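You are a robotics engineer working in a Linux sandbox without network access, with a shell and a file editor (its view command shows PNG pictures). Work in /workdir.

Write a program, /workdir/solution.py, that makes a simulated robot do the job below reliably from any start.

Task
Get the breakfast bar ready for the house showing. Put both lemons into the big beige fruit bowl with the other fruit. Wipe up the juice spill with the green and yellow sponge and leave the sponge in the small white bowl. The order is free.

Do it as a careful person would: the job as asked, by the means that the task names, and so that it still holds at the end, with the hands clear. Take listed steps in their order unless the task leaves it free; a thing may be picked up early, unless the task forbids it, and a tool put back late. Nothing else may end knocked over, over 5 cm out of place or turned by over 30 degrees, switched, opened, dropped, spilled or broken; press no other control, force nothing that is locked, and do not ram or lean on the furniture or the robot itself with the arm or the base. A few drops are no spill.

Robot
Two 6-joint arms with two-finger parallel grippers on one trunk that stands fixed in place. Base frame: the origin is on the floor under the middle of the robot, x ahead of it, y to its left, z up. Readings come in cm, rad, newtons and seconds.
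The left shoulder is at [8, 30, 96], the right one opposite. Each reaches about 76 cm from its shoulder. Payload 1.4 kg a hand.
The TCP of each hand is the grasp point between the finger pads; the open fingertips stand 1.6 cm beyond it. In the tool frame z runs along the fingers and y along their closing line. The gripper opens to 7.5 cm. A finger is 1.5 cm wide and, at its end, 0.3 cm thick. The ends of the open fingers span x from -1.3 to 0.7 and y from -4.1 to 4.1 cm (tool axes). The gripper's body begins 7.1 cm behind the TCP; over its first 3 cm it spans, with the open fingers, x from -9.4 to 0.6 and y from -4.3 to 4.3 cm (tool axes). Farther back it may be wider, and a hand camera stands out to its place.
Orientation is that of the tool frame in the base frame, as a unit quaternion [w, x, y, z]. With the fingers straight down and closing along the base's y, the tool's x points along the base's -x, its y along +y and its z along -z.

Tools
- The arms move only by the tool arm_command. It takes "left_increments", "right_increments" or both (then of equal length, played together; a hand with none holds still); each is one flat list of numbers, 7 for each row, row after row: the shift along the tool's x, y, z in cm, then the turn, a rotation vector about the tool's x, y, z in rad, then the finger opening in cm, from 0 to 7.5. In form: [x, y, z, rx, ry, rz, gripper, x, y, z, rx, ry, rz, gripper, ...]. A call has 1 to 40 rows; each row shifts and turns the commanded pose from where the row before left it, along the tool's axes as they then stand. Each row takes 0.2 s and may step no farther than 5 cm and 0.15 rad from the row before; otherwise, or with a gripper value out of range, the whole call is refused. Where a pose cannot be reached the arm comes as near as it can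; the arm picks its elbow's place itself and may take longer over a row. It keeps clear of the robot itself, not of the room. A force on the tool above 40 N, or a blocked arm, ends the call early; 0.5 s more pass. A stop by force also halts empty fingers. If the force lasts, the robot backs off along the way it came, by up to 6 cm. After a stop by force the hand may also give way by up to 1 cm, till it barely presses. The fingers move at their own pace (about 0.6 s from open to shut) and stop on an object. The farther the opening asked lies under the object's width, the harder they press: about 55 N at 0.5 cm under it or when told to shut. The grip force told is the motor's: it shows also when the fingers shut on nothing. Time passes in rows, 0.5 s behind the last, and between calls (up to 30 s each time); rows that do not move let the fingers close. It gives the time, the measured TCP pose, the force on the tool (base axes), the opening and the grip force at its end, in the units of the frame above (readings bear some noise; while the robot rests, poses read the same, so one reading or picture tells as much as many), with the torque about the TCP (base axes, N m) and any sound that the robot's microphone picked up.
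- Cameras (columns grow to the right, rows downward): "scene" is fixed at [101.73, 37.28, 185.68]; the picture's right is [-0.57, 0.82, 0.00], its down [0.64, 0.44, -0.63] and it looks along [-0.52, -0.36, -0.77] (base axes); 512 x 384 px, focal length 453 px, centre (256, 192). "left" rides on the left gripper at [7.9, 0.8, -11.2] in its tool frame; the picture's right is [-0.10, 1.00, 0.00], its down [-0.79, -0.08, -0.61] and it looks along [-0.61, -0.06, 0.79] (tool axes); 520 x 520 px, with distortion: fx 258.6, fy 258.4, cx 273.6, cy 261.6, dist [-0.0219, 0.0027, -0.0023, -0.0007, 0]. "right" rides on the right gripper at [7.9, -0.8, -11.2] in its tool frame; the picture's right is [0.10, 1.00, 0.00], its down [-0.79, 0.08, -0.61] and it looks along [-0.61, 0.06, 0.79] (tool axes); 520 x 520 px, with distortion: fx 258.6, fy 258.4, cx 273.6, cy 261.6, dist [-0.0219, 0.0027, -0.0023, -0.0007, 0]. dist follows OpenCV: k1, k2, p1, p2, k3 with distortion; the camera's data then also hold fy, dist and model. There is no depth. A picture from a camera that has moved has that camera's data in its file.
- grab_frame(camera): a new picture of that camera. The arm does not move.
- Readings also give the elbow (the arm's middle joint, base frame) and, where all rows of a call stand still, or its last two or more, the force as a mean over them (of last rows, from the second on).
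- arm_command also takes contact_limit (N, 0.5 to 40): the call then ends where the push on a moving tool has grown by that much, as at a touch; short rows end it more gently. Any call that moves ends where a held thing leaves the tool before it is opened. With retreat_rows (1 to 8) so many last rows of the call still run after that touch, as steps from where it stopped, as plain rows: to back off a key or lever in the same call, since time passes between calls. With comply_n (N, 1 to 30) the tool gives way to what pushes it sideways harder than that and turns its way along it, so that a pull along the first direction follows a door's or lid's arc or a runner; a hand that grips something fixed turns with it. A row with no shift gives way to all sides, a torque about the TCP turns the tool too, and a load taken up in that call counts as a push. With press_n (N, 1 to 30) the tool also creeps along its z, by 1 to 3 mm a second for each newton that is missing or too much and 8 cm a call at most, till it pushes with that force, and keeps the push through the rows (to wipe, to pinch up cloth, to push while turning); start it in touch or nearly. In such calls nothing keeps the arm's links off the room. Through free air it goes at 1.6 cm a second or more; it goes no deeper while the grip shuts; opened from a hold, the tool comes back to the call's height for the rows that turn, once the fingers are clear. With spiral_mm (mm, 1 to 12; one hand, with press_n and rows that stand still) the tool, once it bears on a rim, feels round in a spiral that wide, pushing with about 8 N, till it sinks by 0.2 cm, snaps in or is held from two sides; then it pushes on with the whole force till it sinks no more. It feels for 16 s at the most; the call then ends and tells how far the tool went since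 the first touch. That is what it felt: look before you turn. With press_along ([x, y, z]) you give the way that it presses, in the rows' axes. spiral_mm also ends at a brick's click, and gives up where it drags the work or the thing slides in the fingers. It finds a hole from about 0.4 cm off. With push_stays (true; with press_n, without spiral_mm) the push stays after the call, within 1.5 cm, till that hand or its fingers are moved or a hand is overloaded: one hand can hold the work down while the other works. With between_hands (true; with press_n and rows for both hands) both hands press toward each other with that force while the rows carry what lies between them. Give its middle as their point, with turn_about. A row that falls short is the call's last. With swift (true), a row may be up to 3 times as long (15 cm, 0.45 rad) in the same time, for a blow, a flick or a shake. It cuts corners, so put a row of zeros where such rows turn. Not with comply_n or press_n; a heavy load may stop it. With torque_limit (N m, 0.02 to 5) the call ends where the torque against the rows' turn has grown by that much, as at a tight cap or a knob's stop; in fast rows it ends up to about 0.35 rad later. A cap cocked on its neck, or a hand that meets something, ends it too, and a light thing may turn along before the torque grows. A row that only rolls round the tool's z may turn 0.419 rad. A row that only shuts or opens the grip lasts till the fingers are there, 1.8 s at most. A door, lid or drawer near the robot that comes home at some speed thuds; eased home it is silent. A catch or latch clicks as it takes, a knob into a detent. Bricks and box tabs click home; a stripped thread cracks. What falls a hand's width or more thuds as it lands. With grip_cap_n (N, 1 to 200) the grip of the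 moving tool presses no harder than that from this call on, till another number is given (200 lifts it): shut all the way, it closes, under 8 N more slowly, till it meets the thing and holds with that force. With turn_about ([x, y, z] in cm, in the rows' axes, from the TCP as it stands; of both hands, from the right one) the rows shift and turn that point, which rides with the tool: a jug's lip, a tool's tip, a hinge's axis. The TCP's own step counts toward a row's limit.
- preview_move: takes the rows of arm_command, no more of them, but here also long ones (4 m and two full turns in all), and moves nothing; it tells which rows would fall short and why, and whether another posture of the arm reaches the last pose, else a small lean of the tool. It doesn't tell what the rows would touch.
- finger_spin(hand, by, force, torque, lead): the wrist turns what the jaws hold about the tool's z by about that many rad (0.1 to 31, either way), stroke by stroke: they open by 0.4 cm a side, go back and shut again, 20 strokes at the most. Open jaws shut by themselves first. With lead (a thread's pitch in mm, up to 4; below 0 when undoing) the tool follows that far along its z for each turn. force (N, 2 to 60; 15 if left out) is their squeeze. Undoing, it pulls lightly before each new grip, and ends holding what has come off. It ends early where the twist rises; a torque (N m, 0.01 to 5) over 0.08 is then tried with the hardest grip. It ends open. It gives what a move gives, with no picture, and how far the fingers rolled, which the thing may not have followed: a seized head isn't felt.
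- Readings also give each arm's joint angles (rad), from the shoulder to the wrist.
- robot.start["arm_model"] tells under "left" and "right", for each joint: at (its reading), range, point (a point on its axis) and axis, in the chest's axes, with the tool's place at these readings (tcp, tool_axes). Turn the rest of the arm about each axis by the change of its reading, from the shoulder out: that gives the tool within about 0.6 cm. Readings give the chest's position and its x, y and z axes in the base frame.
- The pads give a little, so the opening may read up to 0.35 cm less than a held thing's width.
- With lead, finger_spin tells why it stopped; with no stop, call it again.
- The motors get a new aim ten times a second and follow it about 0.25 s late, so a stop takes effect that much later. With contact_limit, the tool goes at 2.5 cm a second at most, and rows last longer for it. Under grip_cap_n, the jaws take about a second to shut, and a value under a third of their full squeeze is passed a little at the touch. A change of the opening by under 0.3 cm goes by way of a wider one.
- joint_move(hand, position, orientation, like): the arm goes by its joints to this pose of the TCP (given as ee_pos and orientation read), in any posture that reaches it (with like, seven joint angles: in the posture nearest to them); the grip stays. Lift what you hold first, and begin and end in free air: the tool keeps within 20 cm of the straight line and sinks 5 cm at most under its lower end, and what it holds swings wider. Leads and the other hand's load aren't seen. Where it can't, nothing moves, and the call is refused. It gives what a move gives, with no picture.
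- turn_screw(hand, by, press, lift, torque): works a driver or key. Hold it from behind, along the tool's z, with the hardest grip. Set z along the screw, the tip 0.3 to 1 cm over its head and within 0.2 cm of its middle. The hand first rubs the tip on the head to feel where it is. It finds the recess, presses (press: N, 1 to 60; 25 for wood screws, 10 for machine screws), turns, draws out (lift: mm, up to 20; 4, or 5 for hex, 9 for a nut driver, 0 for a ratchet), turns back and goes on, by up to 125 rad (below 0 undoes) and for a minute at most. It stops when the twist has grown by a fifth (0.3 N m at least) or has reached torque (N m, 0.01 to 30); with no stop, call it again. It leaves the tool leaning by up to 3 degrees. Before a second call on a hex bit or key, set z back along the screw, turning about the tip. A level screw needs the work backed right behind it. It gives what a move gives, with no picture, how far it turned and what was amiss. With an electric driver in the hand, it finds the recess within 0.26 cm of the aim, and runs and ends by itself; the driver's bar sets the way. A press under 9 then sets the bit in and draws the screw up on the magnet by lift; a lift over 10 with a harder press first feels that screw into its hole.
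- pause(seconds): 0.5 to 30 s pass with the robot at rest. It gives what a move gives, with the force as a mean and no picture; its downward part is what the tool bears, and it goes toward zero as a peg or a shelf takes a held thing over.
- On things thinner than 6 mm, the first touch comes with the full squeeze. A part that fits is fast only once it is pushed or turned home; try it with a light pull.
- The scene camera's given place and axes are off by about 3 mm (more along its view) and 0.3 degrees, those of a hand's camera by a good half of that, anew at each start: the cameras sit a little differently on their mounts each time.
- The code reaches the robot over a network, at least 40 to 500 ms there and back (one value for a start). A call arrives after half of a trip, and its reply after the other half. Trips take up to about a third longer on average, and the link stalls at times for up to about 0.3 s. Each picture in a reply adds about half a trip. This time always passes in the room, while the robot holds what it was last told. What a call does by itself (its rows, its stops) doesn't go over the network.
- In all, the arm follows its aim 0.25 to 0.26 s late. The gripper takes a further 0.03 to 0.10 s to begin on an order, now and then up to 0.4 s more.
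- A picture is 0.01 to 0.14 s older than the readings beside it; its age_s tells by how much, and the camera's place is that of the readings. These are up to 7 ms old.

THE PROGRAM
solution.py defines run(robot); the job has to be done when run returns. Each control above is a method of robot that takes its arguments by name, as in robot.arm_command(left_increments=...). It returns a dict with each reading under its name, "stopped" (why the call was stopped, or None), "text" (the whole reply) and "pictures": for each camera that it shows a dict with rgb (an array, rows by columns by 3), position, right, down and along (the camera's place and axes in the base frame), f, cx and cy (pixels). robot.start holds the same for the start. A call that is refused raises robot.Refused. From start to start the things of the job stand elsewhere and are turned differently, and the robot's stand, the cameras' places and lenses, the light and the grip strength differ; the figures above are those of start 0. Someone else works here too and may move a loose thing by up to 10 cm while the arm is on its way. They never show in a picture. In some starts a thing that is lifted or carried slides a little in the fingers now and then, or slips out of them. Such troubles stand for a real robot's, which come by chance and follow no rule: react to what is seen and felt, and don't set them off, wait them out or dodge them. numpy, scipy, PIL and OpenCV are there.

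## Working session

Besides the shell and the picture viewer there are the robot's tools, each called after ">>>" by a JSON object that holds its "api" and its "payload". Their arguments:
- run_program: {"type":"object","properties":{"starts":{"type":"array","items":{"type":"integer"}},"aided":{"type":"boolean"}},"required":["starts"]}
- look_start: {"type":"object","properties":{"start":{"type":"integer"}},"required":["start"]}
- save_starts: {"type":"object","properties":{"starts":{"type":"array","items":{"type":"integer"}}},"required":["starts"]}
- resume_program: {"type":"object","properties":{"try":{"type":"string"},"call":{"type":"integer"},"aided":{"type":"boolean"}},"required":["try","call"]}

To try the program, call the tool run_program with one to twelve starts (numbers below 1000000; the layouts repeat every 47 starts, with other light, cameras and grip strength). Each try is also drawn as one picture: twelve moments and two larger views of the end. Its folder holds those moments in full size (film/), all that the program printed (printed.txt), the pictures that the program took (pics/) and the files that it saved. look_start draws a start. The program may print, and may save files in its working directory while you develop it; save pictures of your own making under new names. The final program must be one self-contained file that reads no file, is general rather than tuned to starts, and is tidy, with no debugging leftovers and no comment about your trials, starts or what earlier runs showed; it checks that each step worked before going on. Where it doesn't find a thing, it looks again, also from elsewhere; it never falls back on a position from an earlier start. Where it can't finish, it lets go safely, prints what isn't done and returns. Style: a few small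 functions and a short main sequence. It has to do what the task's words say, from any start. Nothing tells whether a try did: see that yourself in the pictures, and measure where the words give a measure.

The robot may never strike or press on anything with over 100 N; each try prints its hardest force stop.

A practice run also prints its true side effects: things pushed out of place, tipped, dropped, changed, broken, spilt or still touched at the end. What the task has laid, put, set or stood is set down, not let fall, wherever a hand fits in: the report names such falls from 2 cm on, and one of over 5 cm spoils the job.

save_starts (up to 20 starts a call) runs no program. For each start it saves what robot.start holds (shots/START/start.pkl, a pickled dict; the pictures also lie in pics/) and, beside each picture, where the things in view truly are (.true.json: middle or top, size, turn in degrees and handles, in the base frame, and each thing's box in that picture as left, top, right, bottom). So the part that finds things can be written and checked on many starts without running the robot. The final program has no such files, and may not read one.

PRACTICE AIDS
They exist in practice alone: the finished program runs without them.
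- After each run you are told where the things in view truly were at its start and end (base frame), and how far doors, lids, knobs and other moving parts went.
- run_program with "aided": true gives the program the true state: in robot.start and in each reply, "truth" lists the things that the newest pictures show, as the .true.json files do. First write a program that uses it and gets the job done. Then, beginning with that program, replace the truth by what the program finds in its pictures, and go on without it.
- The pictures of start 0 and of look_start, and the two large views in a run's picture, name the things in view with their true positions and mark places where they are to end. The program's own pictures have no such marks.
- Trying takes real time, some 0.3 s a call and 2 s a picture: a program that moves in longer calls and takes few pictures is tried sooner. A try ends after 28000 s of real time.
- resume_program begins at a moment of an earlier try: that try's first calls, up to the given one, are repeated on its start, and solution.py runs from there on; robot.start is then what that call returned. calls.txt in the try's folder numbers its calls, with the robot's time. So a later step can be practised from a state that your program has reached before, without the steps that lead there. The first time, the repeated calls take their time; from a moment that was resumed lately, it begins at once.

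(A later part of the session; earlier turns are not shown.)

View /tmp/m.png

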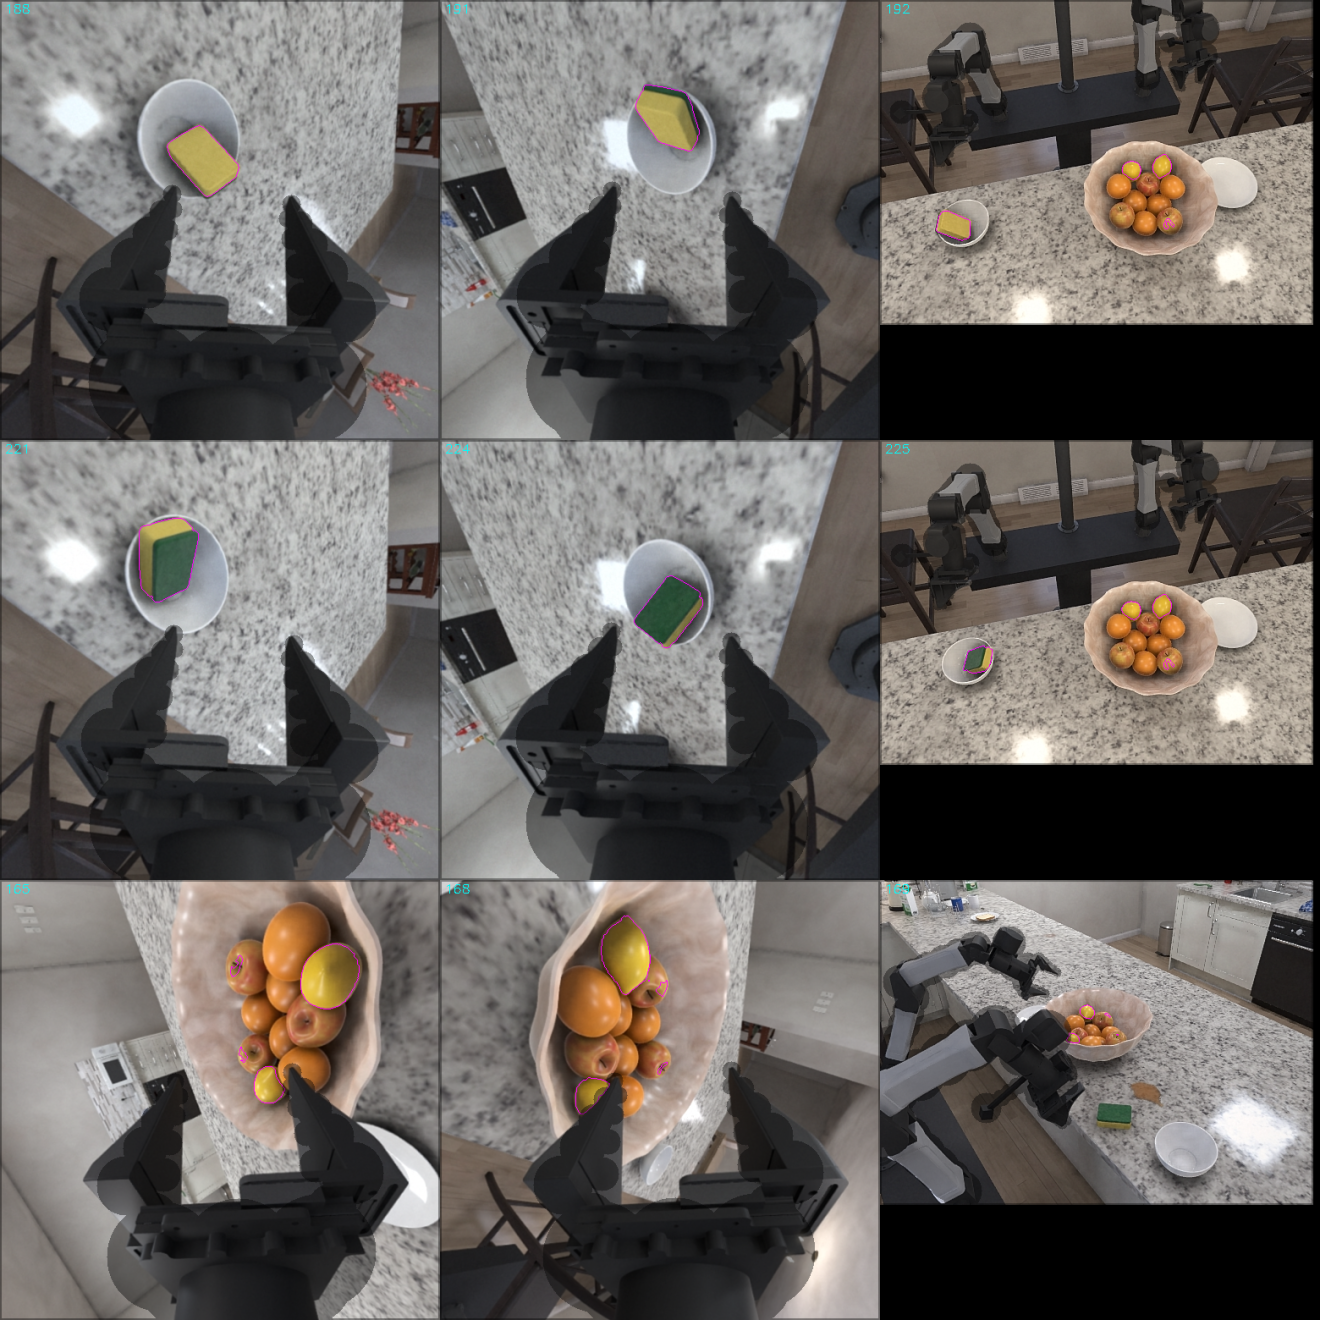

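```bash
cd /workdir; wc -l dev/main.py; sed -n 1,420p dev/main.py
```

```text
1105 dev/main.py
"""Put both lemons into the fruit bowl, wipe up the juice, leave the sponge in the small bowl.

Lengths are in cm and angles in rad. A pose is a 4 x 4 matrix, a ball is (x, y, z, radius).
Each arm learns its own joint errors by matching the granite's grain between its hand camera
and the scene camera. Every move is checked against a model of what stands on the bar.
"""
import re
from collections import namedtuple
from contextlib import suppress
from functools import lru_cache

import cv2
import numpy as np
from scipy import ndimage
from scipy.linalg import block_diag
from scipy.optimize import least_squares
from scipy.spatial import ConvexHull
from scipy.spatial.distance import cdist
from scipy.spatial.transform import Rotation

norm = np.linalg.norm

# The bar's height and the sizes of the things; a dish is its wall as (radius, height).
TOP = 92.5
WALLS = {
    "fruit bowl": np.array([(0, 1.1), (5.4, 1.2), (10.5, 4), (13, 6.5), (15.4, 10), (17, 13.3), (18.2, 15.7)]),
    "small bowl": np.array([(0, 0.5), (3, 0.6), (4.9, 1.7), (6.4, 4), (7.35, 6.7)]),
    "plate": np.array([(0, 0.3), (5, 0.4), (9.9, 1.9)]),
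}
FRUIT_RADIUS = 3.65
LEMON_RADIUS = 2.9
SPONGE_HALF = np.array([4.65, 3.15, 1.58])

# The arm's joints are base, shoulder, elbow, wrist pitch, wrist yaw and roll.
UPPER_ARM, FOREARM, ELBOW_BEND, WRIST = 26.41, 25.23, 0.239, 7.37
WRIST_TO_TCP = np.array([4.41, 0, 16.64])
JOINT_MIN = np.array([-2.0, -1.4, 0.45, -1.5, -1.4, -2.0])
JOINT_MAX = np.array([2.0, 2.0, 2.9, 1.52, 1.4, 2.0])
JOINT_PLAY = np.array([0.003, 0.002, 0.002, 0.004, 0.005, 0.005])
CAMERA = np.array([7.9, 0, -11.2])
FINGERS_DOWN = np.diag([-1.0, 1, -1])
OPEN = 7.5

UP = np.array([0, 0, 1.0])
RING = np.array([(np.cos(a), np.sin(a), 0) for a in np.arange(48) * np.pi / 24])


class Trouble(Exception):
    """A step that did not work."""


class Missing(Trouble):
    """A thing that is nowhere to be seen."""


# ---------------------------------------------------------------- geometry

def pose(position, axes=np.eye(3)):
    position = np.asarray(position, float)
    result = np.zeros(np.broadcast_shapes(position.shape[:-1], axes.shape[:-2]) + (4, 4))
    result[..., :3, :3], result[..., :3, 3], result[..., 3, 3] = axes, position, 1
    return result


def turn(order, angles):
    return Rotation.from_euler(order, angles).as_matrix()


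def placed(poses, points):
    """Points or balls given in a pose's own frame, in the outer frame."""
    moved = points[:, :3] @ poses[..., :3, :3].swapaxes(-1, -2) + poses[..., None, :3, 3]
    return np.concatenate([moved, np.broadcast_to(points[:, 3:], moved.shape[:-2] + points[:, 3:].shape)], -1)


def backed(poses, distance):
    """Tool poses drawn back by a distance, half upward and half along the fingers."""
    return pose(distance * unit(UP - poses[..., :3, 2])) @ poses


def grid(*axes):
    return np.stack(np.meshgrid(*axes, indexing="ij"), -1).reshape(-1, len(axes)).astype(float)


def span(half, step):
    return np.arange(-int(half / step), int(half / step) + 1) * step


def unit(vectors):
    return vectors / (norm(vectors, axis=-1, keepdims=True) + 1e-9)


def lack(values, wanted):
    return np.maximum(wanted - values, 0)


def cheapest(costs, trouble):
    """The indices of the choices with a finite cost, cheapest first."""
    if not np.isfinite(costs).any():
        raise Trouble(trouble)
    return np.argsort(costs)[:np.isfinite(costs).sum()]


def barred(impossible):
    return np.where(impossible, np.inf, 0)


def main_parts(mask, least_share):
    """The connected parts of a mask that each make up more than a share of it."""
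    labels, _ = ndimage.label(mask)
    return mask & (np.bincount(labels.ravel())[labels] > least_share * mask.sum())


@lru_cache
def wall_table(name):
    """Distances to a dish's wall by height and radius, in steps of 1 mm."""
    corners = np.rint(10 * WALLS[name]).astype(np.int32)
    return ndimage.distance_transform_edt(cv2.polylines(np.ones((400, 400), np.uint8), [corners], False, 0)) / 10 - 0.3


def wall_distance(name, offsets):
    """Distance to a dish's wall from points given relative to the middle of its foot."""
    cells = np.rint(10 * np.array([offsets[..., 2], np.hypot(offsets[..., 0], offsets[..., 1])]))
    return wall_table(name)[tuple(cells.clip(0, 399).astype(int))]


# What is picked up: its half sizes, points of its skin, balls that fill it, and the opening asked to hold it.
Shape = namedtuple("Shape", "name half skin balls grip")


def lemon_shape():
    profile = [(0.3, 2.85), (1, 2.8), (1.8, 2.5), (2.5, 2), (3.2, 1.3), (3.6, 0.6), (4, 0.3)]
    skin = np.vstack([RING[::3, ::-1] * radius + [side * x, 0, 0] for side in (-1, 1) for x, radius in profile])
    return Shape("lemon", skin.max(0), skin, np.array([(0, 0, 0, LEMON_RADIUS), (-1.4, 0, 0, 2.3), (1.4, 0, 0, 2.3)]), 0.0)


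def sponge_shape(half):
    skin = np.vstack([grid([-1, 1], [-1, 1], [-1, 1]) * (half - cut) for cut in ([0.5, 0, 0], [0, 0.5, 0])])
    balls = grid(*(np.linspace(1.45 - size, size - 1.45, round(size / 1.55)) for size in half), [1.55])
    return Shape("sponge", half, skin, balls, 1.3 * half[1])


def hand_balls(opening):
    """The fingers, gripper body, wrist and hand camera in the tool frame."""
    finger = np.array([(0.3, 0.2, 1.2, 0.4), (-0.9, 0.2, 1.2, 0.4), (0, 0.45, -0.5, 0.6), (-1.3, 0.3, -0.5, 0.5),
                       (-0.2, 0.7, -2.2, 0.8), (-2, 0.5, -2.2, 0.6), (-0.4, 0.95, -4, 1), (-2.7, 0.6, -4, 0.8),
                       (-0.5, 1.2, -6, 1.2), (-3.5, 0.9, -6, 1.1), (-7, 0.8, -7, 1.2)]) + [0, opening / 2, 0, 0]
    body = grid([-1.1, -4.4, -7.8], [-2.8, 0, 2.8], [-8.6], [1.9])
    wrist = [(-4.4, 0, -12.5, 3.3), (-4.4, 0, -17, 3.5)]
    camera = [(1, 0, -11.5, 1.1), (3, 0, -11.5, 1.1), (5, 0, -11.7, 1.1), (8.5, 0, -12, 2.4)]
    return np.vstack([finger, finger * [1, -1, 1, 1], body, wrist, camera])


def links(q):
    """Shoulder, elbow, forearm's root, both wrist joints and the wrist's motor, relative to the arm's base."""
    upper, fore, wrist = np.moveaxis(q[..., 1:4].cumsum(-1), -1, 0)
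    reach, height, points = 2.0, 0.0, []
    for length, angle in ((0, upper), (UPPER_ARM, upper), (FOREARM * np.sin(ELBOW_BEND), fore - np.pi / 2),
                          (FOREARM * np.cos(ELBOW_BEND), fore), (WRIST, wrist), (6, wrist - np.pi / 2)):
        reach, height = reach + length * np.sin(angle), height + length * np.cos(angle)
        points.append(np.stack([reach * np.cos(q[..., 0]), reach * np.sin(q[..., 0]), height], -1))
    return np.array(points)


def forward(q):
    """Tool poses relative to the arm's base for joint angles."""
    flat = q.reshape(-1, 6)
    axes = turn("Z", flat[:, :1]) @ turn("YXZ", np.c_[flat[:, 1:4].sum(1) - np.pi, flat[:, 4:]]) @ FINGERS_DOWN
    return pose(links(flat)[4] + axes @ WRIST_TO_TCP, axes).reshape(q.shape[:-1] + (4, 4))


def inverse(poses):
    """Joint angles for tool poses; the elbow comes out straight where a pose is too far."""
    x, y, z = np.moveaxis(poses[..., :3, 3] - poses[..., :3, :3] @ WRIST_TO_TCP, -1, 0)
    base = np.arctan2(y, x)
    level = (poses[..., 0, :3] + 1j * poses[..., 1, :3]) * np.exp(-1j * base)[..., None]
    pitch = np.pi - np.arctan2(level[..., 2].real, -poses[..., 2, 2])
    wrist = z + 1j * (np.hypot(x, y) - 2) - WRIST * np.exp(1j * pitch)
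    elbow = np.arccos(np.clip((abs(wrist) ** 2 - UPPER_ARM ** 2 - FOREARM ** 2) / (2 * UPPER_ARM * FOREARM), -1, 1))
    shoulder = np.angle(wrist / (UPPER_ARM + FOREARM * np.exp(1j * elbow)))
    yaw, roll = np.arcsin(level[..., 2].imag.clip(-1, 1)), np.arctan2(-level[..., 0].imag, level[..., 1].imag)
    return np.stack([base, shoulder, elbow + ELBOW_BEND, pitch - shoulder - elbow - ELBOW_BEND, yaw, roll], -1)


# ---------------------------------------------------------------- pictures

class View:
    """A picture with its camera, its colour masks and its edges."""

    def __init__(self, picture):
        f = picture["f"]
        self.lens = np.array([[f, 0, picture["cx"]], [0, picture.get("fy", f), picture["cy"]], [0, 0, 1]])
        axes = np.array([picture["right"], picture["down"], picture["along"]]).T
        self.pose = pose(picture["position"], Rotation.from_matrix(axes).as_matrix())
        self.rgb = cv2.undistort(picture["rgb"], self.lens, np.array(picture.get("dist", [0.0] * 5)))
        self.free = np.pad(np.ones(np.subtract(self.rgb.shape[:2], 4), np.uint8), 2)
        _, tint, light = cv2.split(cv2.cvtColor(self.rgb, cv2.COLOR_RGB2HSV))
        pale = tint <= max(70, np.percentile(tint, 60))
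        grey = np.median(self.rgb[pale & (light >= np.median(light))], 0)
        even = cv2.GaussianBlur((self.rgb / np.maximum(grey, 1)).astype(np.float32), (0, 0), 0.7)
        self.masks = colour_masks(even)
        slope = (cv2.Sobel(even, -1, 1, 0) + 1j * cv2.Sobel(even, -1, 0, 1)) / 8
        self.edges = (ndimage.gaussian_filter((slope ** 2).sum(-1), 1)
                      / (ndimage.gaussian_filter((abs(slope) ** 2).sum(-1), 1) + 0.002))

    @property
    def eye(self):
        return self.pose[:3, 3]

    def project(self, points):
        seen = (points - self.eye) @ (self.pose[:3, :3] @ self.lens.T)
        return seen[..., :2] / np.maximum(seen[..., 2:], 1e-3)

    def rays(self, pixels):
        return unit(np.insert(pixels, 2, 1, -1) @ (self.pose[:3, :3] @ np.linalg.inv(self.lens)).T)

    def on_counter(self, pixels):
        rays = self.rays(pixels)
        return self.eye + rays * (TOP - self.eye[2]) / np.minimum(rays[..., 2:], -1e-3)

    def at(self, image, points):
        """An image's values where the points appear; zero outside the picture."""
        pixels = np.rint(self.project(points)).astype(int)
        within = ((pixels >= 0) & (pixels < image.shape[1::-1])).all(-1)
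        return image[pixels[..., 1] * within, pixels[..., 0] * within] * within

    def sees(self, bar, points):
        return (self.at(self.free, points) > 0) & ~bar.hides(self.eye, points)

    def blank_out(self, balls):
        depths = (balls[:, :3] - self.eye) @ self.pose[:3, 2]
        for pixel, radius, depth in zip(self.project(balls[:, :3]), balls[:, 3], depths):
            if depth > radius + 3.5:
                cv2.circle(self.free, pixel.astype(int).tolist(), int(self.lens[0, 0] * radius / depth) + 4, 0, -1)
        return self

    def edge_fit(self, curves):
        """For each point of closed curves, how well an edge runs along it (-1 to 1)."""
        pixels = self.project(curves) @ [1, 1j]
        heading = np.angle(np.roll(pixels, 1, -1) - np.roll(pixels, -1, -1))
        return -(self.at(self.edges, curves) * np.exp(-2j * heading)).real


def colour_masks(even):
    """Masks of the things in a picture that is balanced on the grey of the room."""
    hue, tint, light = cv2.split(cv2.cvtColor(even, cv2.COLOR_RGB2HSV))

    def colour(first, last, least_tint, least_light):
        return (hue > first) & (hue < last) & (tint > least_tint) & (light > least_light)

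    green = ndimage.binary_opening(colour(100, 175, 0.25, 0.15), iterations=2)
    sponge = ndimage.binary_propagation(green, mask=colour(42, 175, 0.25, 0.12) | colour(100, 175, 0.1, 0.3))
    yellow = ndimage.binary_opening(colour(42, 175, 0.35, 0.2))
    white = (ndimage.morphological_gradient(light, 5) < 0.12) & (tint < 0.2) & (light > 0.45)
    return {"sponge": ndimage.binary_fill_holes(sponge | yellow),
            "lemon": ndimage.binary_fill_holes(colour(39, 65, 0.4, 0.2) & ~sponge),
            "fruit": ndimage.binary_fill_holes(tint > 0.36),
            "spill": ndimage.binary_dilation(colour(15, 38, 0.24, 0.3)) & ~ndimage.binary_dilation(yellow, iterations=4),
            "granite": (cv2.cornerMinEigenVal(light, 5) > 0.00015) & (tint < 0.15) & (light > 0.5),
            "glare": (light > 1.2) & (tint < 0.24),
            "fruit bowl": colour(0, 40, 0.06, 0.6), "small bowl": white | sponge | yellow, "plate": white}


def grain(rgb, size):
    grey = np.log(cv2.cvtColor(rgb, cv2.COLOR_RGB2GRAY).astype(np.float32) + 20)
    return (cv2.GaussianBlur(grey, (0, 0), size) - cv2.GaussianBlur(grey, (0, 0), 4 * size)).clip(-0.15, 0.15)


def match_grain(bar, view, search, half=26):
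    """Points of the counter as the scene camera has them, and their pixels in a hand's picture."""
    ground = view.on_counter(np.indices(view.free.shape, float)[::-1].transpose(1, 2, 0))
    expected = grain(cv2.remap(bar.scene.rgb, bar.scene.project(ground).astype(np.float32), None, cv2.INTER_CUBIC), 2)
    actual = np.pad(grain(view.rgb, 2), search)
    near = norm(ground - view.eye, axis=-1) < 3.5 * (view.eye[2] - TOP)
    pairs, spots = [], grid(*(range(half, size - half, 20) for size in near.shape)).astype(int)
    points = ground[tuple(spots.T)]
    for v, u in spots[view.sees(bar, points) & bar.scene.sees(bar, points)]:
        patch = expected[v - half:v + half + 1, u - half:u + half + 1]
        if near[v, u] and patch.std() > 0.01:
            window = actual[v - half:v + half + 2 * search + 1, u - half:u + half + 2 * search + 1]
            _, score, _, best = cv2.minMaxLoc(cv2.matchTemplate(window, patch, cv2.TM_CCOEFF_NORMED))
            if score > 0.55 and 0 < min(best) and max(best) < 2 * search:
                pairs.append([(u, v), (u + best[0] - search, v + best[1] - search)])
    if len(pairs) < 25:
        return None
    pairs = np.array(pairs, float)
    pairs = pairs[cv2.findHomography(pairs[:, 0], pairs[:, 1], cv2.RANSAC, 2.5)[1].ravel() > 0]
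    return (view.on_counter(pairs[:, 0]), pairs[:, 1]) if len(pairs) >= 25 else None


def counter_edges(scene):
    """The lines that bound the speckled counter top, as (outward normal, offset)."""
    granite = ndimage.binary_opening(ndimage.uniform_filter(1.0 * scene.masks["granite"], 15) > 0.6, iterations=10)
    pixels = np.argwhere(main_parts(granite, 0.1))[:, ::-1].astype(float)
    return ConvexHull(scene.on_counter(pixels)[:, :2]).equations


# ---------------------------------------------------------------- the bar

class Bar:
    """The counter, the places of the things on it as last seen, and the arms at it."""

    def __init__(self, robot):
        self.robot = robot
        self.scene = View(robot.start["pictures"]["scene"])
        self.edges = counter_edges(self.scene)
        self.arms = [Arm(robot, self, name) for name in ("right", "left")]
        self.dishes = {}
        self.shapes = {"lemon": lemon_shape(), "sponge": sponge_shape(SPONGE_HALF)}
        self.loose = {"lemon": [], "sponge": []}
        self.fruit = np.zeros((0, 4))
        self.spill = np.zeros((0, 3))
        self.last_seen = {}
        self.wipes = 0

    def clearance(self, balls, floor=TOP):
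        """The least gap between each set of balls and the things."""
        points = balls[..., :3].reshape(-1, 3)
        things = np.vstack([self.fruit] + [placed(at, self.shapes[name].balls) for name in self.loose for at in self.loose[name]])
        gaps = [points[:, 2] - floor, (cdist(things[:, :3], points) - things[:, 3:]).min(0, initial=99)]
        gaps += [wall_distance(name, points - foot) for name, foot in self.dishes.items()]
        return (np.min(gaps, 0).reshape(balls.shape[:-1]) - balls[..., 3]).min(-1)

    def headroom(self, balls):
        """How far each set of balls stays above anything that may stand unseen on the counter."""
        return (balls[..., 2] - balls[..., 3]).min(-1) - TOP - (7 if "fruit bowl" in self.dishes else 17)

    def inland(self, points):
        """How far points lie within the counter's edges."""
        return -(points[..., :2] @ self.edges[:, :2].T + self.edges[:, 2]).max(-1)

    def inside(self, name, points):
        offsets, wall = points - self.dishes[name], WALLS[name]
        return norm(offsets[..., :2], axis=-1) < np.interp(offsets[..., 2], wall[1:, 1], wall[1:, 0])

    def hides(self, eye, points):
        """Whether a dish's wall lies between the eye and each point."""
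        hidden = np.zeros(np.broadcast_shapes(eye.shape, points.shape)[:-1], bool)
        for name in self.dishes:
            within = self.inside(name, points)
            hidden |= within & (points[..., 2] < TOP + 0.2)
            for height in WALLS[name][2:, 1]:
                part = ((TOP + height - points[..., 2:]) / np.maximum(eye[..., 2:] - points[..., 2:], 0.1)).clip(0, 1)
                hidden |= self.inside(name, points + part * (eye - points)) != within
        return hidden

    def scene_view(self):
        view = View(self.robot.grab_frame(camera="scene")["pictures"]["scene"])
        for arm in self.arms:
            view.blank_out(arm.limbs(arm.q)).blank_out(arm.body(arm.tool()))
        return view

    def use(self, arm):
        """Make an arm the working one; the other gets out of its way."""
        if arm is not self.arm:
            self.arm.park()
            self.arm = arm

    def look_at(self, point, radius=10, count=2):
        """Pictures of a place by the scene camera and by the hand that is nearer or holds something."""
        if not self.arm.held:
            self.use(min(self.arms, key=lambda arm: norm(point - arm.base) - 10 * (arm is self.arm)))
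        return self.arm.look_at(point, radius, count) + [self.scene_view()]


# ---------------------------------------------------------------- the arms

class Arm:
    """One arm: its calibrated kinematics, its moves, its camera and what it holds."""

    def __init__(self, robot, bar, name):
        self.robot, self.bar, self.name = robot, bar, name
        self.side = 1 if name == "left" else -1
        self.base = np.add(robot.start["chest position"], [6, 30 * self.side, 0])
        self.errors = np.zeros(18)  # joint offsets, base shift, camera shift on its mount, present joint play
        self.doubt = np.diag([0.015, 0.015, 0.015, 0.07, 0.03, 0.07, 2.5, 2.5, 0.7, 0.12, 0.12, 0.2]) ** 2
        self.grip = OPEN
        self.held = self.hold = self.taken_at = None  # a shape, its pose in the tool frame, the grasp's pose
        self.read(robot.start)

    @property
    def calibrated(self):
        return self.doubt[5, 5] < 0.02 ** 2

    def read(self, reply):
        j = reply[self.name + "_joint angles"]
        self.q = np.array([-self.side * j[0], j[1], j[3], j[4], self.side * (j[5] - np.pi / 2), self.side * j[6]])
        self.opening = reply[self.name + "_opening"]
        self.gripping = self.opening > 1 and reply[self.name + "_grasp_force"] > 2

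    def tool(self, q=None):
        q = self.q if q is None else q
        return pose(self.base + self.errors[6:9]) @ forward(q + self.errors[:6] + self.errors[12:])

    def joints(self, poses):
        return inverse(pose(-self.base - self.errors[6:9]) @ poses) - self.errors[:6] - self.errors[12:]

    def reaches(self, poses, spare=1.0):
        """Whether each pose lies within the joints' ranges and keeps the camera off the upper arm."""
        q, margin = self.joints(poses), spare * np.array([0, 0, 0.15, 0.05, 0, 0.03])
        camera = placed(poses, CAMERA[None])[..., 0, :] - self.base
        outward = camera[..., 0] * np.cos(q[..., 0]) + camera[..., 1] * np.sin(q[..., 0]) - 2
        off_upper_arm = outward * np.cos(q[..., 1]) - camera[..., 2] * np.sin(q[..., 1])
        return ((q > JOINT_MIN + margin) & (q < JOINT_MAX - margin)).all(-1) & (off_upper_arm > 9)

    def facing(self, point):
        x, y, _ = point - self.base
        return turn("Z", np.arctan2(y, x))

    def attitudes(self, point, step):
        """Tool axes to try at a point: leaning outward, leaning aside and rolled."""
        angles = grid(-np.arange(0, 1.4, step / 2), span(0.75, step), span(2, step))
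        return self.facing(point) @ turn("YXZ", angles) @ FINGERS_DOWN

    def load(self):
        return placed(self.hold, self.held.balls) if self.held else np.zeros((0, 4))

    def limbs(self, q):
        """Balls that fill the upper arm and the forearm, six each, and the wrist's motor."""
        shoulder, elbow, root, wrist, _, motor = links(q + self.errors[:6]) + self.base + self.errors[6:9]
```

```bash
cd /workdir; sed -n 420,800p dev/main.py
```

```text
        shoulder, elbow, root, wrist, _, motor = links(q + self.errors[:6]) + self.base + self.errors[6:9]
        middles = np.stack([*np.linspace(shoulder, elbow, 6), *np.linspace(root, wrist, 6), motor], -2)
        return np.insert(middles, 3, 4, -1)

    def body(self, poses, *carried):
        """Balls that fill the forearm and what it carries, by default the hand and its load, at tool poses."""
        carried = np.vstack(carried or [hand_balls(self.opening), self.load()])
        return np.concatenate([self.limbs(self.joints(poses))[..., -5:, :], placed(poses, carried)], -2)

    def waypoints(self, path, step=3.0):
        """Joint angles from the present ones on through a path, at most a step and one row's turn apart."""
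        points = [self.q]
        for goal in path:
            shifts, turns = increments(np.linspace(points[-1], goal, 9))
            count = 8 * max(norm(shifts, axis=1).max() / step, norm(turns, axis=1).max() / 0.135)
            points += list(np.linspace(points[-1], goal, int(count) + 2)[1:])
        return np.array(points)

    def rows(self, points):
        return {self.name + "_increments": np.insert(np.hstack(increments(points)), 6, self.grip, 1).ravel().tolist()}

    def send(self, points):
        """Move through waypoints; give the row at which a mere twitch of the fingers ended the move, else 0."""
        reply = self.robot.arm_command(**self.rows(points))
        stop = reply["stopped"]
        self.read(self.robot.pause(seconds=1.5) if stop else reply)
        if self.held and not self.gripping:
            name, self.held = self.held.name, None
            self.bar.last_seen[name].insert(0, np.append(self.tool()[:2, 3], TOP))
            raise Trouble(f"the {name} slipped out of the fingers")
        twitch = re.search(r"row (\d+).*left the tool", stop or "")
        if (stop and not twitch) or "out of reach" in reply["text"]:
            raise Trouble(stop or "a pose was out of reach")
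        return int(twitch[1]) if twitch else 0

    def follow(self, path, step=3.0):
        points = self.waypoints(path, step)
        for _ in range(30):
            row = self.send(points[:41])
            points = self.waypoints(points[row:], step) if row else points[40:]
            if len(points) < 2:
                return
        raise Trouble("the arm keeps being stopped")

        self.grip = opening
        self.robot.arm_command(**self.rows(np.array([self.q, self.q])), grip_cap_n=30)
        self.read(self.robot.pause(seconds=1.0))

    def reach(self, goal, limit=9.0, step=1.0):
        """Go straight to a near pose, and aim again while the soft joints miss it by less than a limit."""
        q = self.joints(goal).clip(JOINT_MIN, JOINT_MAX)
        for gain in (1, 0.8, 0.8):
            self.follow([self.q + gain * (q - self.q)], step)
            miss = norm((goal - self.tool())[:3, 3])
            if not 0.2 + 0.03 * limit < miss < limit:
                break
        return miss

    def travel(self, goal):
        """Go to a pose by the best of many trial paths: short, clear of everything, a load over the counter."""
        random = np.random.default_rng(0)
        ends = np.array([self.q, self.joints(goal)])
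        detours = random.normal([0, -0.2, -0.1, 0, 0, 0], [0.15, 0.25, 0.3, 0.25, 0.1, 0.1], (300, 2, 6))
        vias = ends + random.uniform(0, 0.4, (300, 2, 1)) * (ends[::-1] - ends) + detours * np.linspace([[0]], [[1.3]], 300)
        corners = np.insert(vias.clip(JOINT_MIN + 0.06, JOINT_MAX - 0.06), [0, 2], ends, 1)
        poses = self.tool(np.linspace(corners[:, :-1], corners[:, 1:], 14, axis=2).reshape(300, -1, 6))
        balls = self.body(poses)
        gaps = self.bar.clearance(balls)
        tolls = 1 + lack(gaps, 3.5) ** 2 + 0.5 * lack(self.bar.headroom(balls), 1) + 100 * ~self.reaches(poses, 0)
        if self.held:
            tolls += 0.3 * lack(self.bar.inland(poses[..., :3, 3]), 10)
        lengths = norm(np.diff(balls[..., :3], axis=1), axis=-1).max(-1)
        costs = (lengths * tolls[:, 1:]).sum(1) + barred(gaps.min(1) < min(gaps[0, 0], gaps[0, -1], 1.5) - 0.3)
        self.follow(corners[cheapest(costs, "there is no clear way for the arm")[0], 1:])
        self.errors[12:] = 0

    def rise(self):
        """Bring a hand that hangs beside the counter up above it, with a step aside if it is cramped."""
        if self.tool()[2, 3] > TOP + 8:
            return
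        for ahead, outward in grid([0, 2, 4], [0, 4, 8, -4]):
            aside = pose([ahead, outward * self.side, 0]) @ self.tool()
            axes = turn("ZY", grid(self.joints(aside)[:1], -np.arange(0.1, 1, 0.1))) @ FINGERS_DOWN
            above = pose([*aside[:2, 3], TOP + 11], axes)
            path = [self.joints(aside), self.joints(above[self.reaches(above).argmax()])]
            if "fall short" not in self.robot.preview_move(**self.rows(self.waypoints(path)))["text"]:
                return self.follow(path)
        raise Trouble(f"the {self.name} hand cannot be raised")

    def back_off(self):
        """Draw back from whatever is close, and open an empty hand."""
        if self.bar.clearance(self.body(self.tool())) < 2.5:
            self.reach(backed(self.tool(), 5))
        if not self.held and self.grip < OPEN:
            self.set_grip(OPEN)

    def park(self):
        rest = np.array([0.25 * self.side, -0.25, 1.45, 1.35, 0, 0])
        if norm(self.q - rest) > 0.15:
            self.travel(self.tool(rest))

    def look(self):
        """A hand picture whose camera pose, like the arm's model, is corrected by the counter's grain."""
        self.read(self.robot.pause(seconds=0.5))
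        view = View(self.robot.grab_frame(camera=self.name)["pictures"][self.name])
        mount = np.linalg.inv(pose(self.base) @ forward(self.q)) @ view.pose
        prior, spread = self.errors * (np.arange(18) < 12), block_diag(self.doubt, np.diag(JOINT_PLAY) ** 2)
        weights = np.linalg.inv(np.linalg.cholesky(spread))

        def misfit(errors, points, pixels):
            self.errors = errors.copy()
            view.pose = self.tool() @ pose(errors[9:12]) @ mount
            return np.r_[weights @ (errors - prior), 0.25 * (view.project(points) - pixels).ravel()]

        view.pose = self.tool() @ pose(prior[9:12]) @ mount
        view.blank_out(placed(self.tool(), hand_balls(self.opening)))
        for search in (14, 6) if self.calibrated else (52, 10):
            match = match_grain(self.bar, view, search) if view.eye[2] > TOP + 12 else None
            if match:
                fit = least_squares(misfit, self.errors, args=match, x_scale="jac")
                misfit(fit.x, *match)
                self.doubt = np.linalg.inv(fit.jac.T @ fit.jac)[:12, :12]
                note("calib", len(match[0]), 4 * fit.fun[18:].std(), norm(fit.fun[:18]))
        return view

    def viewpoints(self, point, radius):
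        """Tool poses that show the surroundings of a point, the sides they look from, and their costs."""
        aims = unit(grid([0.1, -0.1] if self.held else [-0.1, -0.35], span(0.4, 0.2), [1])) * [[[20]], [[27]], [[35]]]
        poses = (pose(point, self.attitudes(point, 0.28))[:, None] @ pose(-CAMERA - aims.reshape(-1, 3))).reshape(-1, 4, 4)
        poses, ring = poses[self.reaches(poses)], point + radius * RING[::6] + 0.1 * UP
        eyes = placed(poses, CAMERA[None])
        sides, rays = unit(eyes[:, 0] - point), (ring - eyes) @ poses[:, :3, :3] @ turn("Y", -0.66)
        up, across = rays[..., 0] / rays[..., 2], rays[..., 1] / rays[..., 2]
        framed = (up > (0.42 if self.held else 0.1)) & (up < 0.94) & (abs(across) < 0.85)
        costs = 1.5 * (self.bar.hides(eyes, ring) | ~framed).mean(1) - sides[:, 2]
        if self.held:
            costs += 0.1 * lack(self.bar.inland(poses[:, :3, 3]), 8) + 2 * lack(poses[:, 2, :3] @ self.hold[:3, 2], 1)
        return poses, sides, costs

    def look_at(self, point, radius, count):
        """Pictures from above of what lies within a radius of a point, each from another side."""
        poses, sides, costs = self.viewpoints(point, radius)
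        q, views = self.joints(poses), []
        for _ in range(count):
            order = cheapest(costs + 0.05 * norm(q - self.q, axis=1), "there is no place to look from")[:3000]
            balls = self.body(poses[order])
            chosen = order[np.minimum(self.bar.clearance(balls), self.bar.headroom(balls) + 2).clip(max=4).argmax()]
            note("look", point, "side", sides[chosen], costs[chosen])
            self.travel(poses[chosen])
            views.append(self.look().blank_out(placed(self.tool(), self.load() + [0, 0, 0, 0.4])))
            costs += 1.5 * lack(norm(sides - sides[chosen], axis=1), 0.6)
        return views


def increments(path):
    """The tool's own shifts and turns from each set of joint angles to the next."""
    poses = forward(path)
    moves = np.linalg.inv(poses[:-1]) @ poses[1:]
    return moves[:, :3, 3].round(4), Rotation.from_matrix(moves[:, :3, :3]).as_rotvec().round(6)


# ---------------------------------------------------------------- finding things

def bar_grid(heights, step):
    return grid(np.arange(20, 95, step), span(85, step), np.add(TOP, heights))


def share(bar, views, mask, points):
    """Of the views that see each point, the share that shows it in a thing's colour."""
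    hits = np.array([view.at(view.masks[mask], points) for view in views])
    result, some = np.zeros(points.shape[:-1]), hits.any(0)
    seen = np.array([view.sees(bar, points[some]) & ~view.at(view.masks["glare"] & ~view.masks[mask], points[some])
                     for view in views])
    result[some] = (hits[:, some] & seen).sum(0) / np.maximum(seen.sum(0), 1)
    return result


def densest(points, radius, least):
    """The points within a radius of where they lie densest; none if fewer than the least crowd there."""
    distances = cdist(points[::10], points)
    crowds = (distances < 2.5).sum(1)
    return points[distances[crowds.argmax()] < radius] if crowds.max(initial=0) >= least else points[:0]


def find_rim(views, name, feet, known):
    """The foot of a dish whose rim shows as a round edge about its colour, or None; its known place is preferred."""
    radius, height = WALLS[name][-1]
    for _ in range(2):
        inner = feet[:, None] + 0.8 * radius * RING[::4] + height * UP
        colour = (sum(view.at(view.masks[name] & view.free, inner).sum(1) for view in views)
                  / (1 + sum(view.at(view.free, inner).sum(1) for view in views)))
        feet, colour = feet[colour > 0.25], colour[colour > 0.25]
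        if not len(feet):
            return None
        rims = feet[:, None] + radius * RING + height * UP
        seen = np.array([view.at(view.free, rims) for view in views])
        scores = ((seen * [view.edge_fit(rims) for view in views]).sum((0, 2)) / (10 + seen.sum((0, 2)))
                  + 0.3 * colour + 0.2 * (norm(feet - known, axis=1) < 2))
        foot = feet[scores.argmax()]
        feet = (feet[np.argsort(scores)[-40:], None] + grid(span(0.6, 0.2), span(0.6, 0.2), [0])).reshape(-1, 3)
    note("dish", name, foot, scores.max(), len(views))
    return foot if scores.max() > (0.6 if name == "fruit bowl" else 0.68) else None


def find_dish(bar, views, name, within=np.inf):
    """Note where a dish stands, within a distance of its known place; give its foot as a list of one or none."""
    feet, known = bar_grid([0], 1.0), bar.dishes.get(name, np.inf)
    foot = find_rim(views, name, feet[norm(feet - known, axis=1) <= within], known)
    if foot is None:
        return []
    if norm(foot - known) > 2 or (len(views) > 2 and name != "fruit bowl"):  # few views or a wavy rim blur small shifts
        bar.dishes[name] = foot
    return [bar.dishes[name]]


def find_balls(bar, views, mask, middles, radius, least_score):
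    """Middles of round things, picked from candidates by their colour and their outline in all views."""
    middles = middles[share(bar, views, mask, middles) > 0.6]
    votes, counts = np.zeros(len(middles)), 6
    for view in views:
        sight = unit(middles - view.eye)[:, None]
        across = unit(np.cross(sight, view.pose[:3, 0]))
        ring = radius * (RING[::2, :1] * across + RING[::2, 1:2] * np.cross(sight, across))
        outline, inner = middles[:, None] + ring, middles[:, None] + 0.8 * ring
        seen = view.sees(bar, outline)
        votes = votes + (seen * (view.edge_fit(outline) - 1.5 * ~view.at(view.masks[mask], inner))).sum(1)
        counts = counts + seen.sum(1)
    scores, found = votes / counts, []
    eyes = np.array([[view.eye] for view in views])
    unclaimed = np.array([view.sees(bar, middles) & view.at(view.masks[mask], middles) for view in views])
    while scores.max(initial=-np.inf) > least_score:
        found.append(middles[scores.argmax()])
        note("ball", mask, found[-1], scores.max())
        unclaimed &= norm(np.cross(unit(middles - eyes), found[-1] - eyes), axis=-1) > 3.8
        scores[(norm(middles - found[-1], axis=1) < 1.7 * radius) | ~unclaimed.any(0)] = -np.inf
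    return np.reshape(found, (-1, 3))


def fit_outline(bar, views, shape, guesses, play, others=(), tolerance=0.35):
    """The pose, near one of the guesses, at which a shape fills its outline in all views; or None.

    play is how freely it may shift and turn about its own axes; others are the middles of its likes.
    """
    middle, outlines = guesses[0][:3, 3], []
    for view in views:
        mask = view.masks[shape.name]
        pixels = np.argwhere(mask & ~ndimage.binary_erosion(mask) & (view.free > 0))[::2, ::-1].astype(float)
        rays = view.rays(pixels)
        misses = np.array([norm(np.cross(point - view.eye, rays), axis=1) for point in [middle, *others]])
        points = view.eye + rays * norm(middle - view.eye)
        keep = ((misses[0] < norm(shape.skin, axis=1).max() + 1.5) & (misses.argmin(0) == 0)
                & ~bar.hides(view.eye, points + 0.15 * (points - middle) * [1, 1, 0]))
        outlines.append((view, pixels[keep] @ RING[:, :2].T, (middle - view.eye) @ view.pose[:3, 2] / view.lens[0, 0]))
    if sum(len(extents) for _, extents, _ in outlines) < 20:
        return None

    sight = unit(middle - views[0].eye) * (len(views) == 1)  # a single view tells little about depth

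    def moved(x, guess):
        shift = guess[:3, :3] @ (x[:3] * play[:3])
        return pose(shift - sight * (shift @ sight)) @ guess @ pose([0, 0, 0], Rotation.from_rotvec(x[3:] * play[3:]).as_matrix())

    def misfit(x, guess):
        skin = placed(moved(x, guess), shape.skin)
        return np.concatenate([0.3 * x] + [scale * (0.5 + (extents - (view.project(skin) @ RING[:, :2].T).max(0)).max(1))
                                           for view, extents, scale in outlines])

    fits = [least_squares(misfit, np.zeros(6), args=(guess,), loss="soft_l1", f_scale=0.1, max_nfev=30) for guess in guesses]
    fit, guess = min(zip(fits, guesses), key=lambda pair: pair[0].cost)
    note("fit", shape.name, moved(fit.x, guess)[:3, 3], moved(fit.x, guess)[:3, 0], len(fit.fun), np.percentile(abs(fit.fun), [50, 70, 90]), fit.x * play)
    return moved(fit.x, guess) if np.percentile(abs(fit.fun), 70) < tolerance else None


def find_lemons(bar, views):
    """Poses of the lemons that lie on the counter or on the plate."""
    middles = bar_grid([2.9, 3.6], 0.5)
    middles = find_balls(bar, views, "lemon", middles[~bar.inside("fruit bowl", middles + 2 * UP)], 3.0, 0.1)[:2]
    fits = [fit_outline(bar, views, lemon_shape(), pose(middle, turn("Z", [[0], [1], [2]])), [2, 2, 1, 0.01, 0.3, 2],
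                        np.delete(middles, i, 0)) for i, middle in enumerate(middles)]
    return [pose(middle) if fit is None else fit for middle, fit in zip(middles, fits)]


def find_sponge(bar, views):
    """The pose of the sponge, on whichever side it lies on the counter or in the small bowl, as a list of one or none."""
    for view in views:
        view.blank_out(np.vstack([bar.fruit] + [[*lemon[:3, 3], 4.2] for lemon in bar.loose["lemon"]]))
    points = bar_grid([2 * SPONGE_HALF[2]], 0.4)
    points = points[(bar.inland(points) > -3) & ~bar.inside("fruit bowl", points + UP)]
    if "small bowl" in bar.dishes:
        points[bar.inside("small bowl", points + 9 * UP), 2] += 2.4
    points = densest(points[share(bar, views, "sponge", points) > 0.6], 7, 50)
    if not len(points):
        return []
    (x, y), (length, width), angle = cv2.minAreaRect(points[:, :2].astype(np.float32))
    sides = turn("ZXZ", grid([np.radians(angle + 90 * (width > length))], [0, np.pi / 2], [0, 1, 2]))
    guesses = pose(grid([x], [y], np.median(points[:, 2]) + (abs(sides[:, 2]) - 2 * UP) @ SPONGE_HALF), sides)
    fit = fit_outline(bar, views, sponge_shape(SPONGE_HALF), guesses, [2, 2, 1, 0.1, 0.1, 0.5])
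    sponge, bar.shapes["sponge"] = upright(guesses[0] if fit is None else fit)
    return [sponge]


def upright(sponge):
    """The sponge's pose and shape, with its axes renamed so that z points up."""
    upward = abs(sponge[2, :3]).argmax()
    order = [*np.delete([0, 1, 2], upward), upward]
    along, up = sponge[:3, order[0]], sponge[:3, upward] * np.sign(sponge[2, upward])
    return pose(sponge[:3, 3], np.array([along, np.cross(up, along), up]).T), sponge_shape(SPONGE_HALF[order])


def wet_points(bar, views):
    """Points of the counter that have the colour of juice."""
    points = bar_grid([0], 0.3)
    points = points[bar.inland(points) > 5]
    return points[share(bar, views, "spill", points) > 0.45]


def find(bar, views, name):
    """Note a thing where the pictures show it; give its places."""
    if name in WALLS:
        places = find_dish(bar, views, name)
    elif name in bar.loose:
        bar.loose[name] = (find_lemons if name == "lemon" else find_sponge)(bar, views)
        places = [at[:3, 3] for at in bar.loose[name]]
    else:
        bar.spill = densest(wet_points(bar, views), 12, 60)
        places = [bar.spill.mean(0)] if len(bar.spill) else []
        note("spill", len(bar.spill), places, np.ptp(bar.spill, axis=0) if places else "")
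    bar.last_seen[name] = places
    return places


def search(bar, name, count=2):
    """Pictures close on a thing: look where it was last seen or seems to be, then all over the bar."""
    elsewhere = sorted(grid([48, 68], span(50, 25), [TOP]), key=lambda point: norm(point - bar.arm.base))
    places, visited = [*bar.last_seen.get(name, []), *elsewhere], []
    while places:
        place = places.pop(0)
        if sum(norm(place - other) < 4 for other in visited) < 2:
            visited.append(place)
            views = bar.look_at(place + (0.6 * WALLS[name][-1, 1] * UP if name in WALLS else 0), count=count)
            found = find(bar, views, name)
            if any(norm(point - place) < 7 for point in found):
                return views
            places[:0] = found
    raise Missing(f"no {name} is to be seen")


def rest_heights(bar, points, radius, fruit):
    """Where a ball let down at each point first touches the fruit bowl or the fruit."""
    radii, heights = np.arange(0, WALLS["fruit bowl"][-1, 0], 0.1), np.arange(25, 0, -0.1)
    touching = wall_distance("fruit bowl", grid(radii, [0], heights)).reshape(len(radii), -1) < radius
    rest = TOP + np.interp(norm(points[:, :2] - bar.dishes["fruit bowl"][:2], axis=1), radii, heights[touching.argmax(1)])
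    for ball in fruit:
        room = (ball[3] + radius) ** 2 - norm(points[:, :2] - ball[:2], axis=1) ** 2
        rest = np.maximum(rest, np.where(room > 0, ball[2] + np.sqrt(room.clip(0)), 0))
    return np.c_[points[:, :2], rest]


def find_fruit(bar, views):
    """Note the fruit in the fruit bowl; give the number of lemons among it."""
    spots = bar.dishes["fruit bowl"] + grid(span(14, 0.4), span(14, 0.4), [0])
    spots = spots[norm(spots - bar.dishes["fruit bowl"], axis=1) < 14]
    layers = (rest_heights(bar, spots, LEMON_RADIUS, []) + np.arange(-0.5, 12, 0.5)[:, None, None] * UP).reshape(-1, 3)
    lemons = find_balls(bar, views, "lemon", layers[layers[:, 2] < TOP + 18], 3.0, 0.0)[:2]
    layers = (rest_heights(bar, spots, FRUIT_RADIUS, []) + span(0.7, 0.7)[:, None, None] * UP).reshape(-1, 3)
    others = find_balls(bar, views, "fruit", layers[cdist(layers, lemons).min(1, initial=99) > 5.5], FRUIT_RADIUS, 0.12)
    bar.fruit = np.vstack([np.insert(others, 3, FRUIT_RADIUS, 1), np.insert(lemons, 3, 3.3, 1)])
    return len(lemons)


# ---------------------------------------------------------------- planning

def roomiest(arm, poses, costs, opening, trouble, load=None):
    """Of tool poses with their costs, the best that the hand can go into and out of."""
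    order = cheapest(costs + barred(~arm.reaches(poses) | ~arm.reaches(backed(poses, 7))), trouble)
    totals = np.full(len(poses), np.inf)
    for part in np.array_split(order, len(order) // 1000 + 1)[:40]:
        if costs[part[0]] < totals.min():
            ways = np.array([backed(poses[part], distance) for distance in (0, 2, 4, 7)])
            gaps = arm.bar.clearance(arm.body(ways, hand_balls(opening))).min(0)
```

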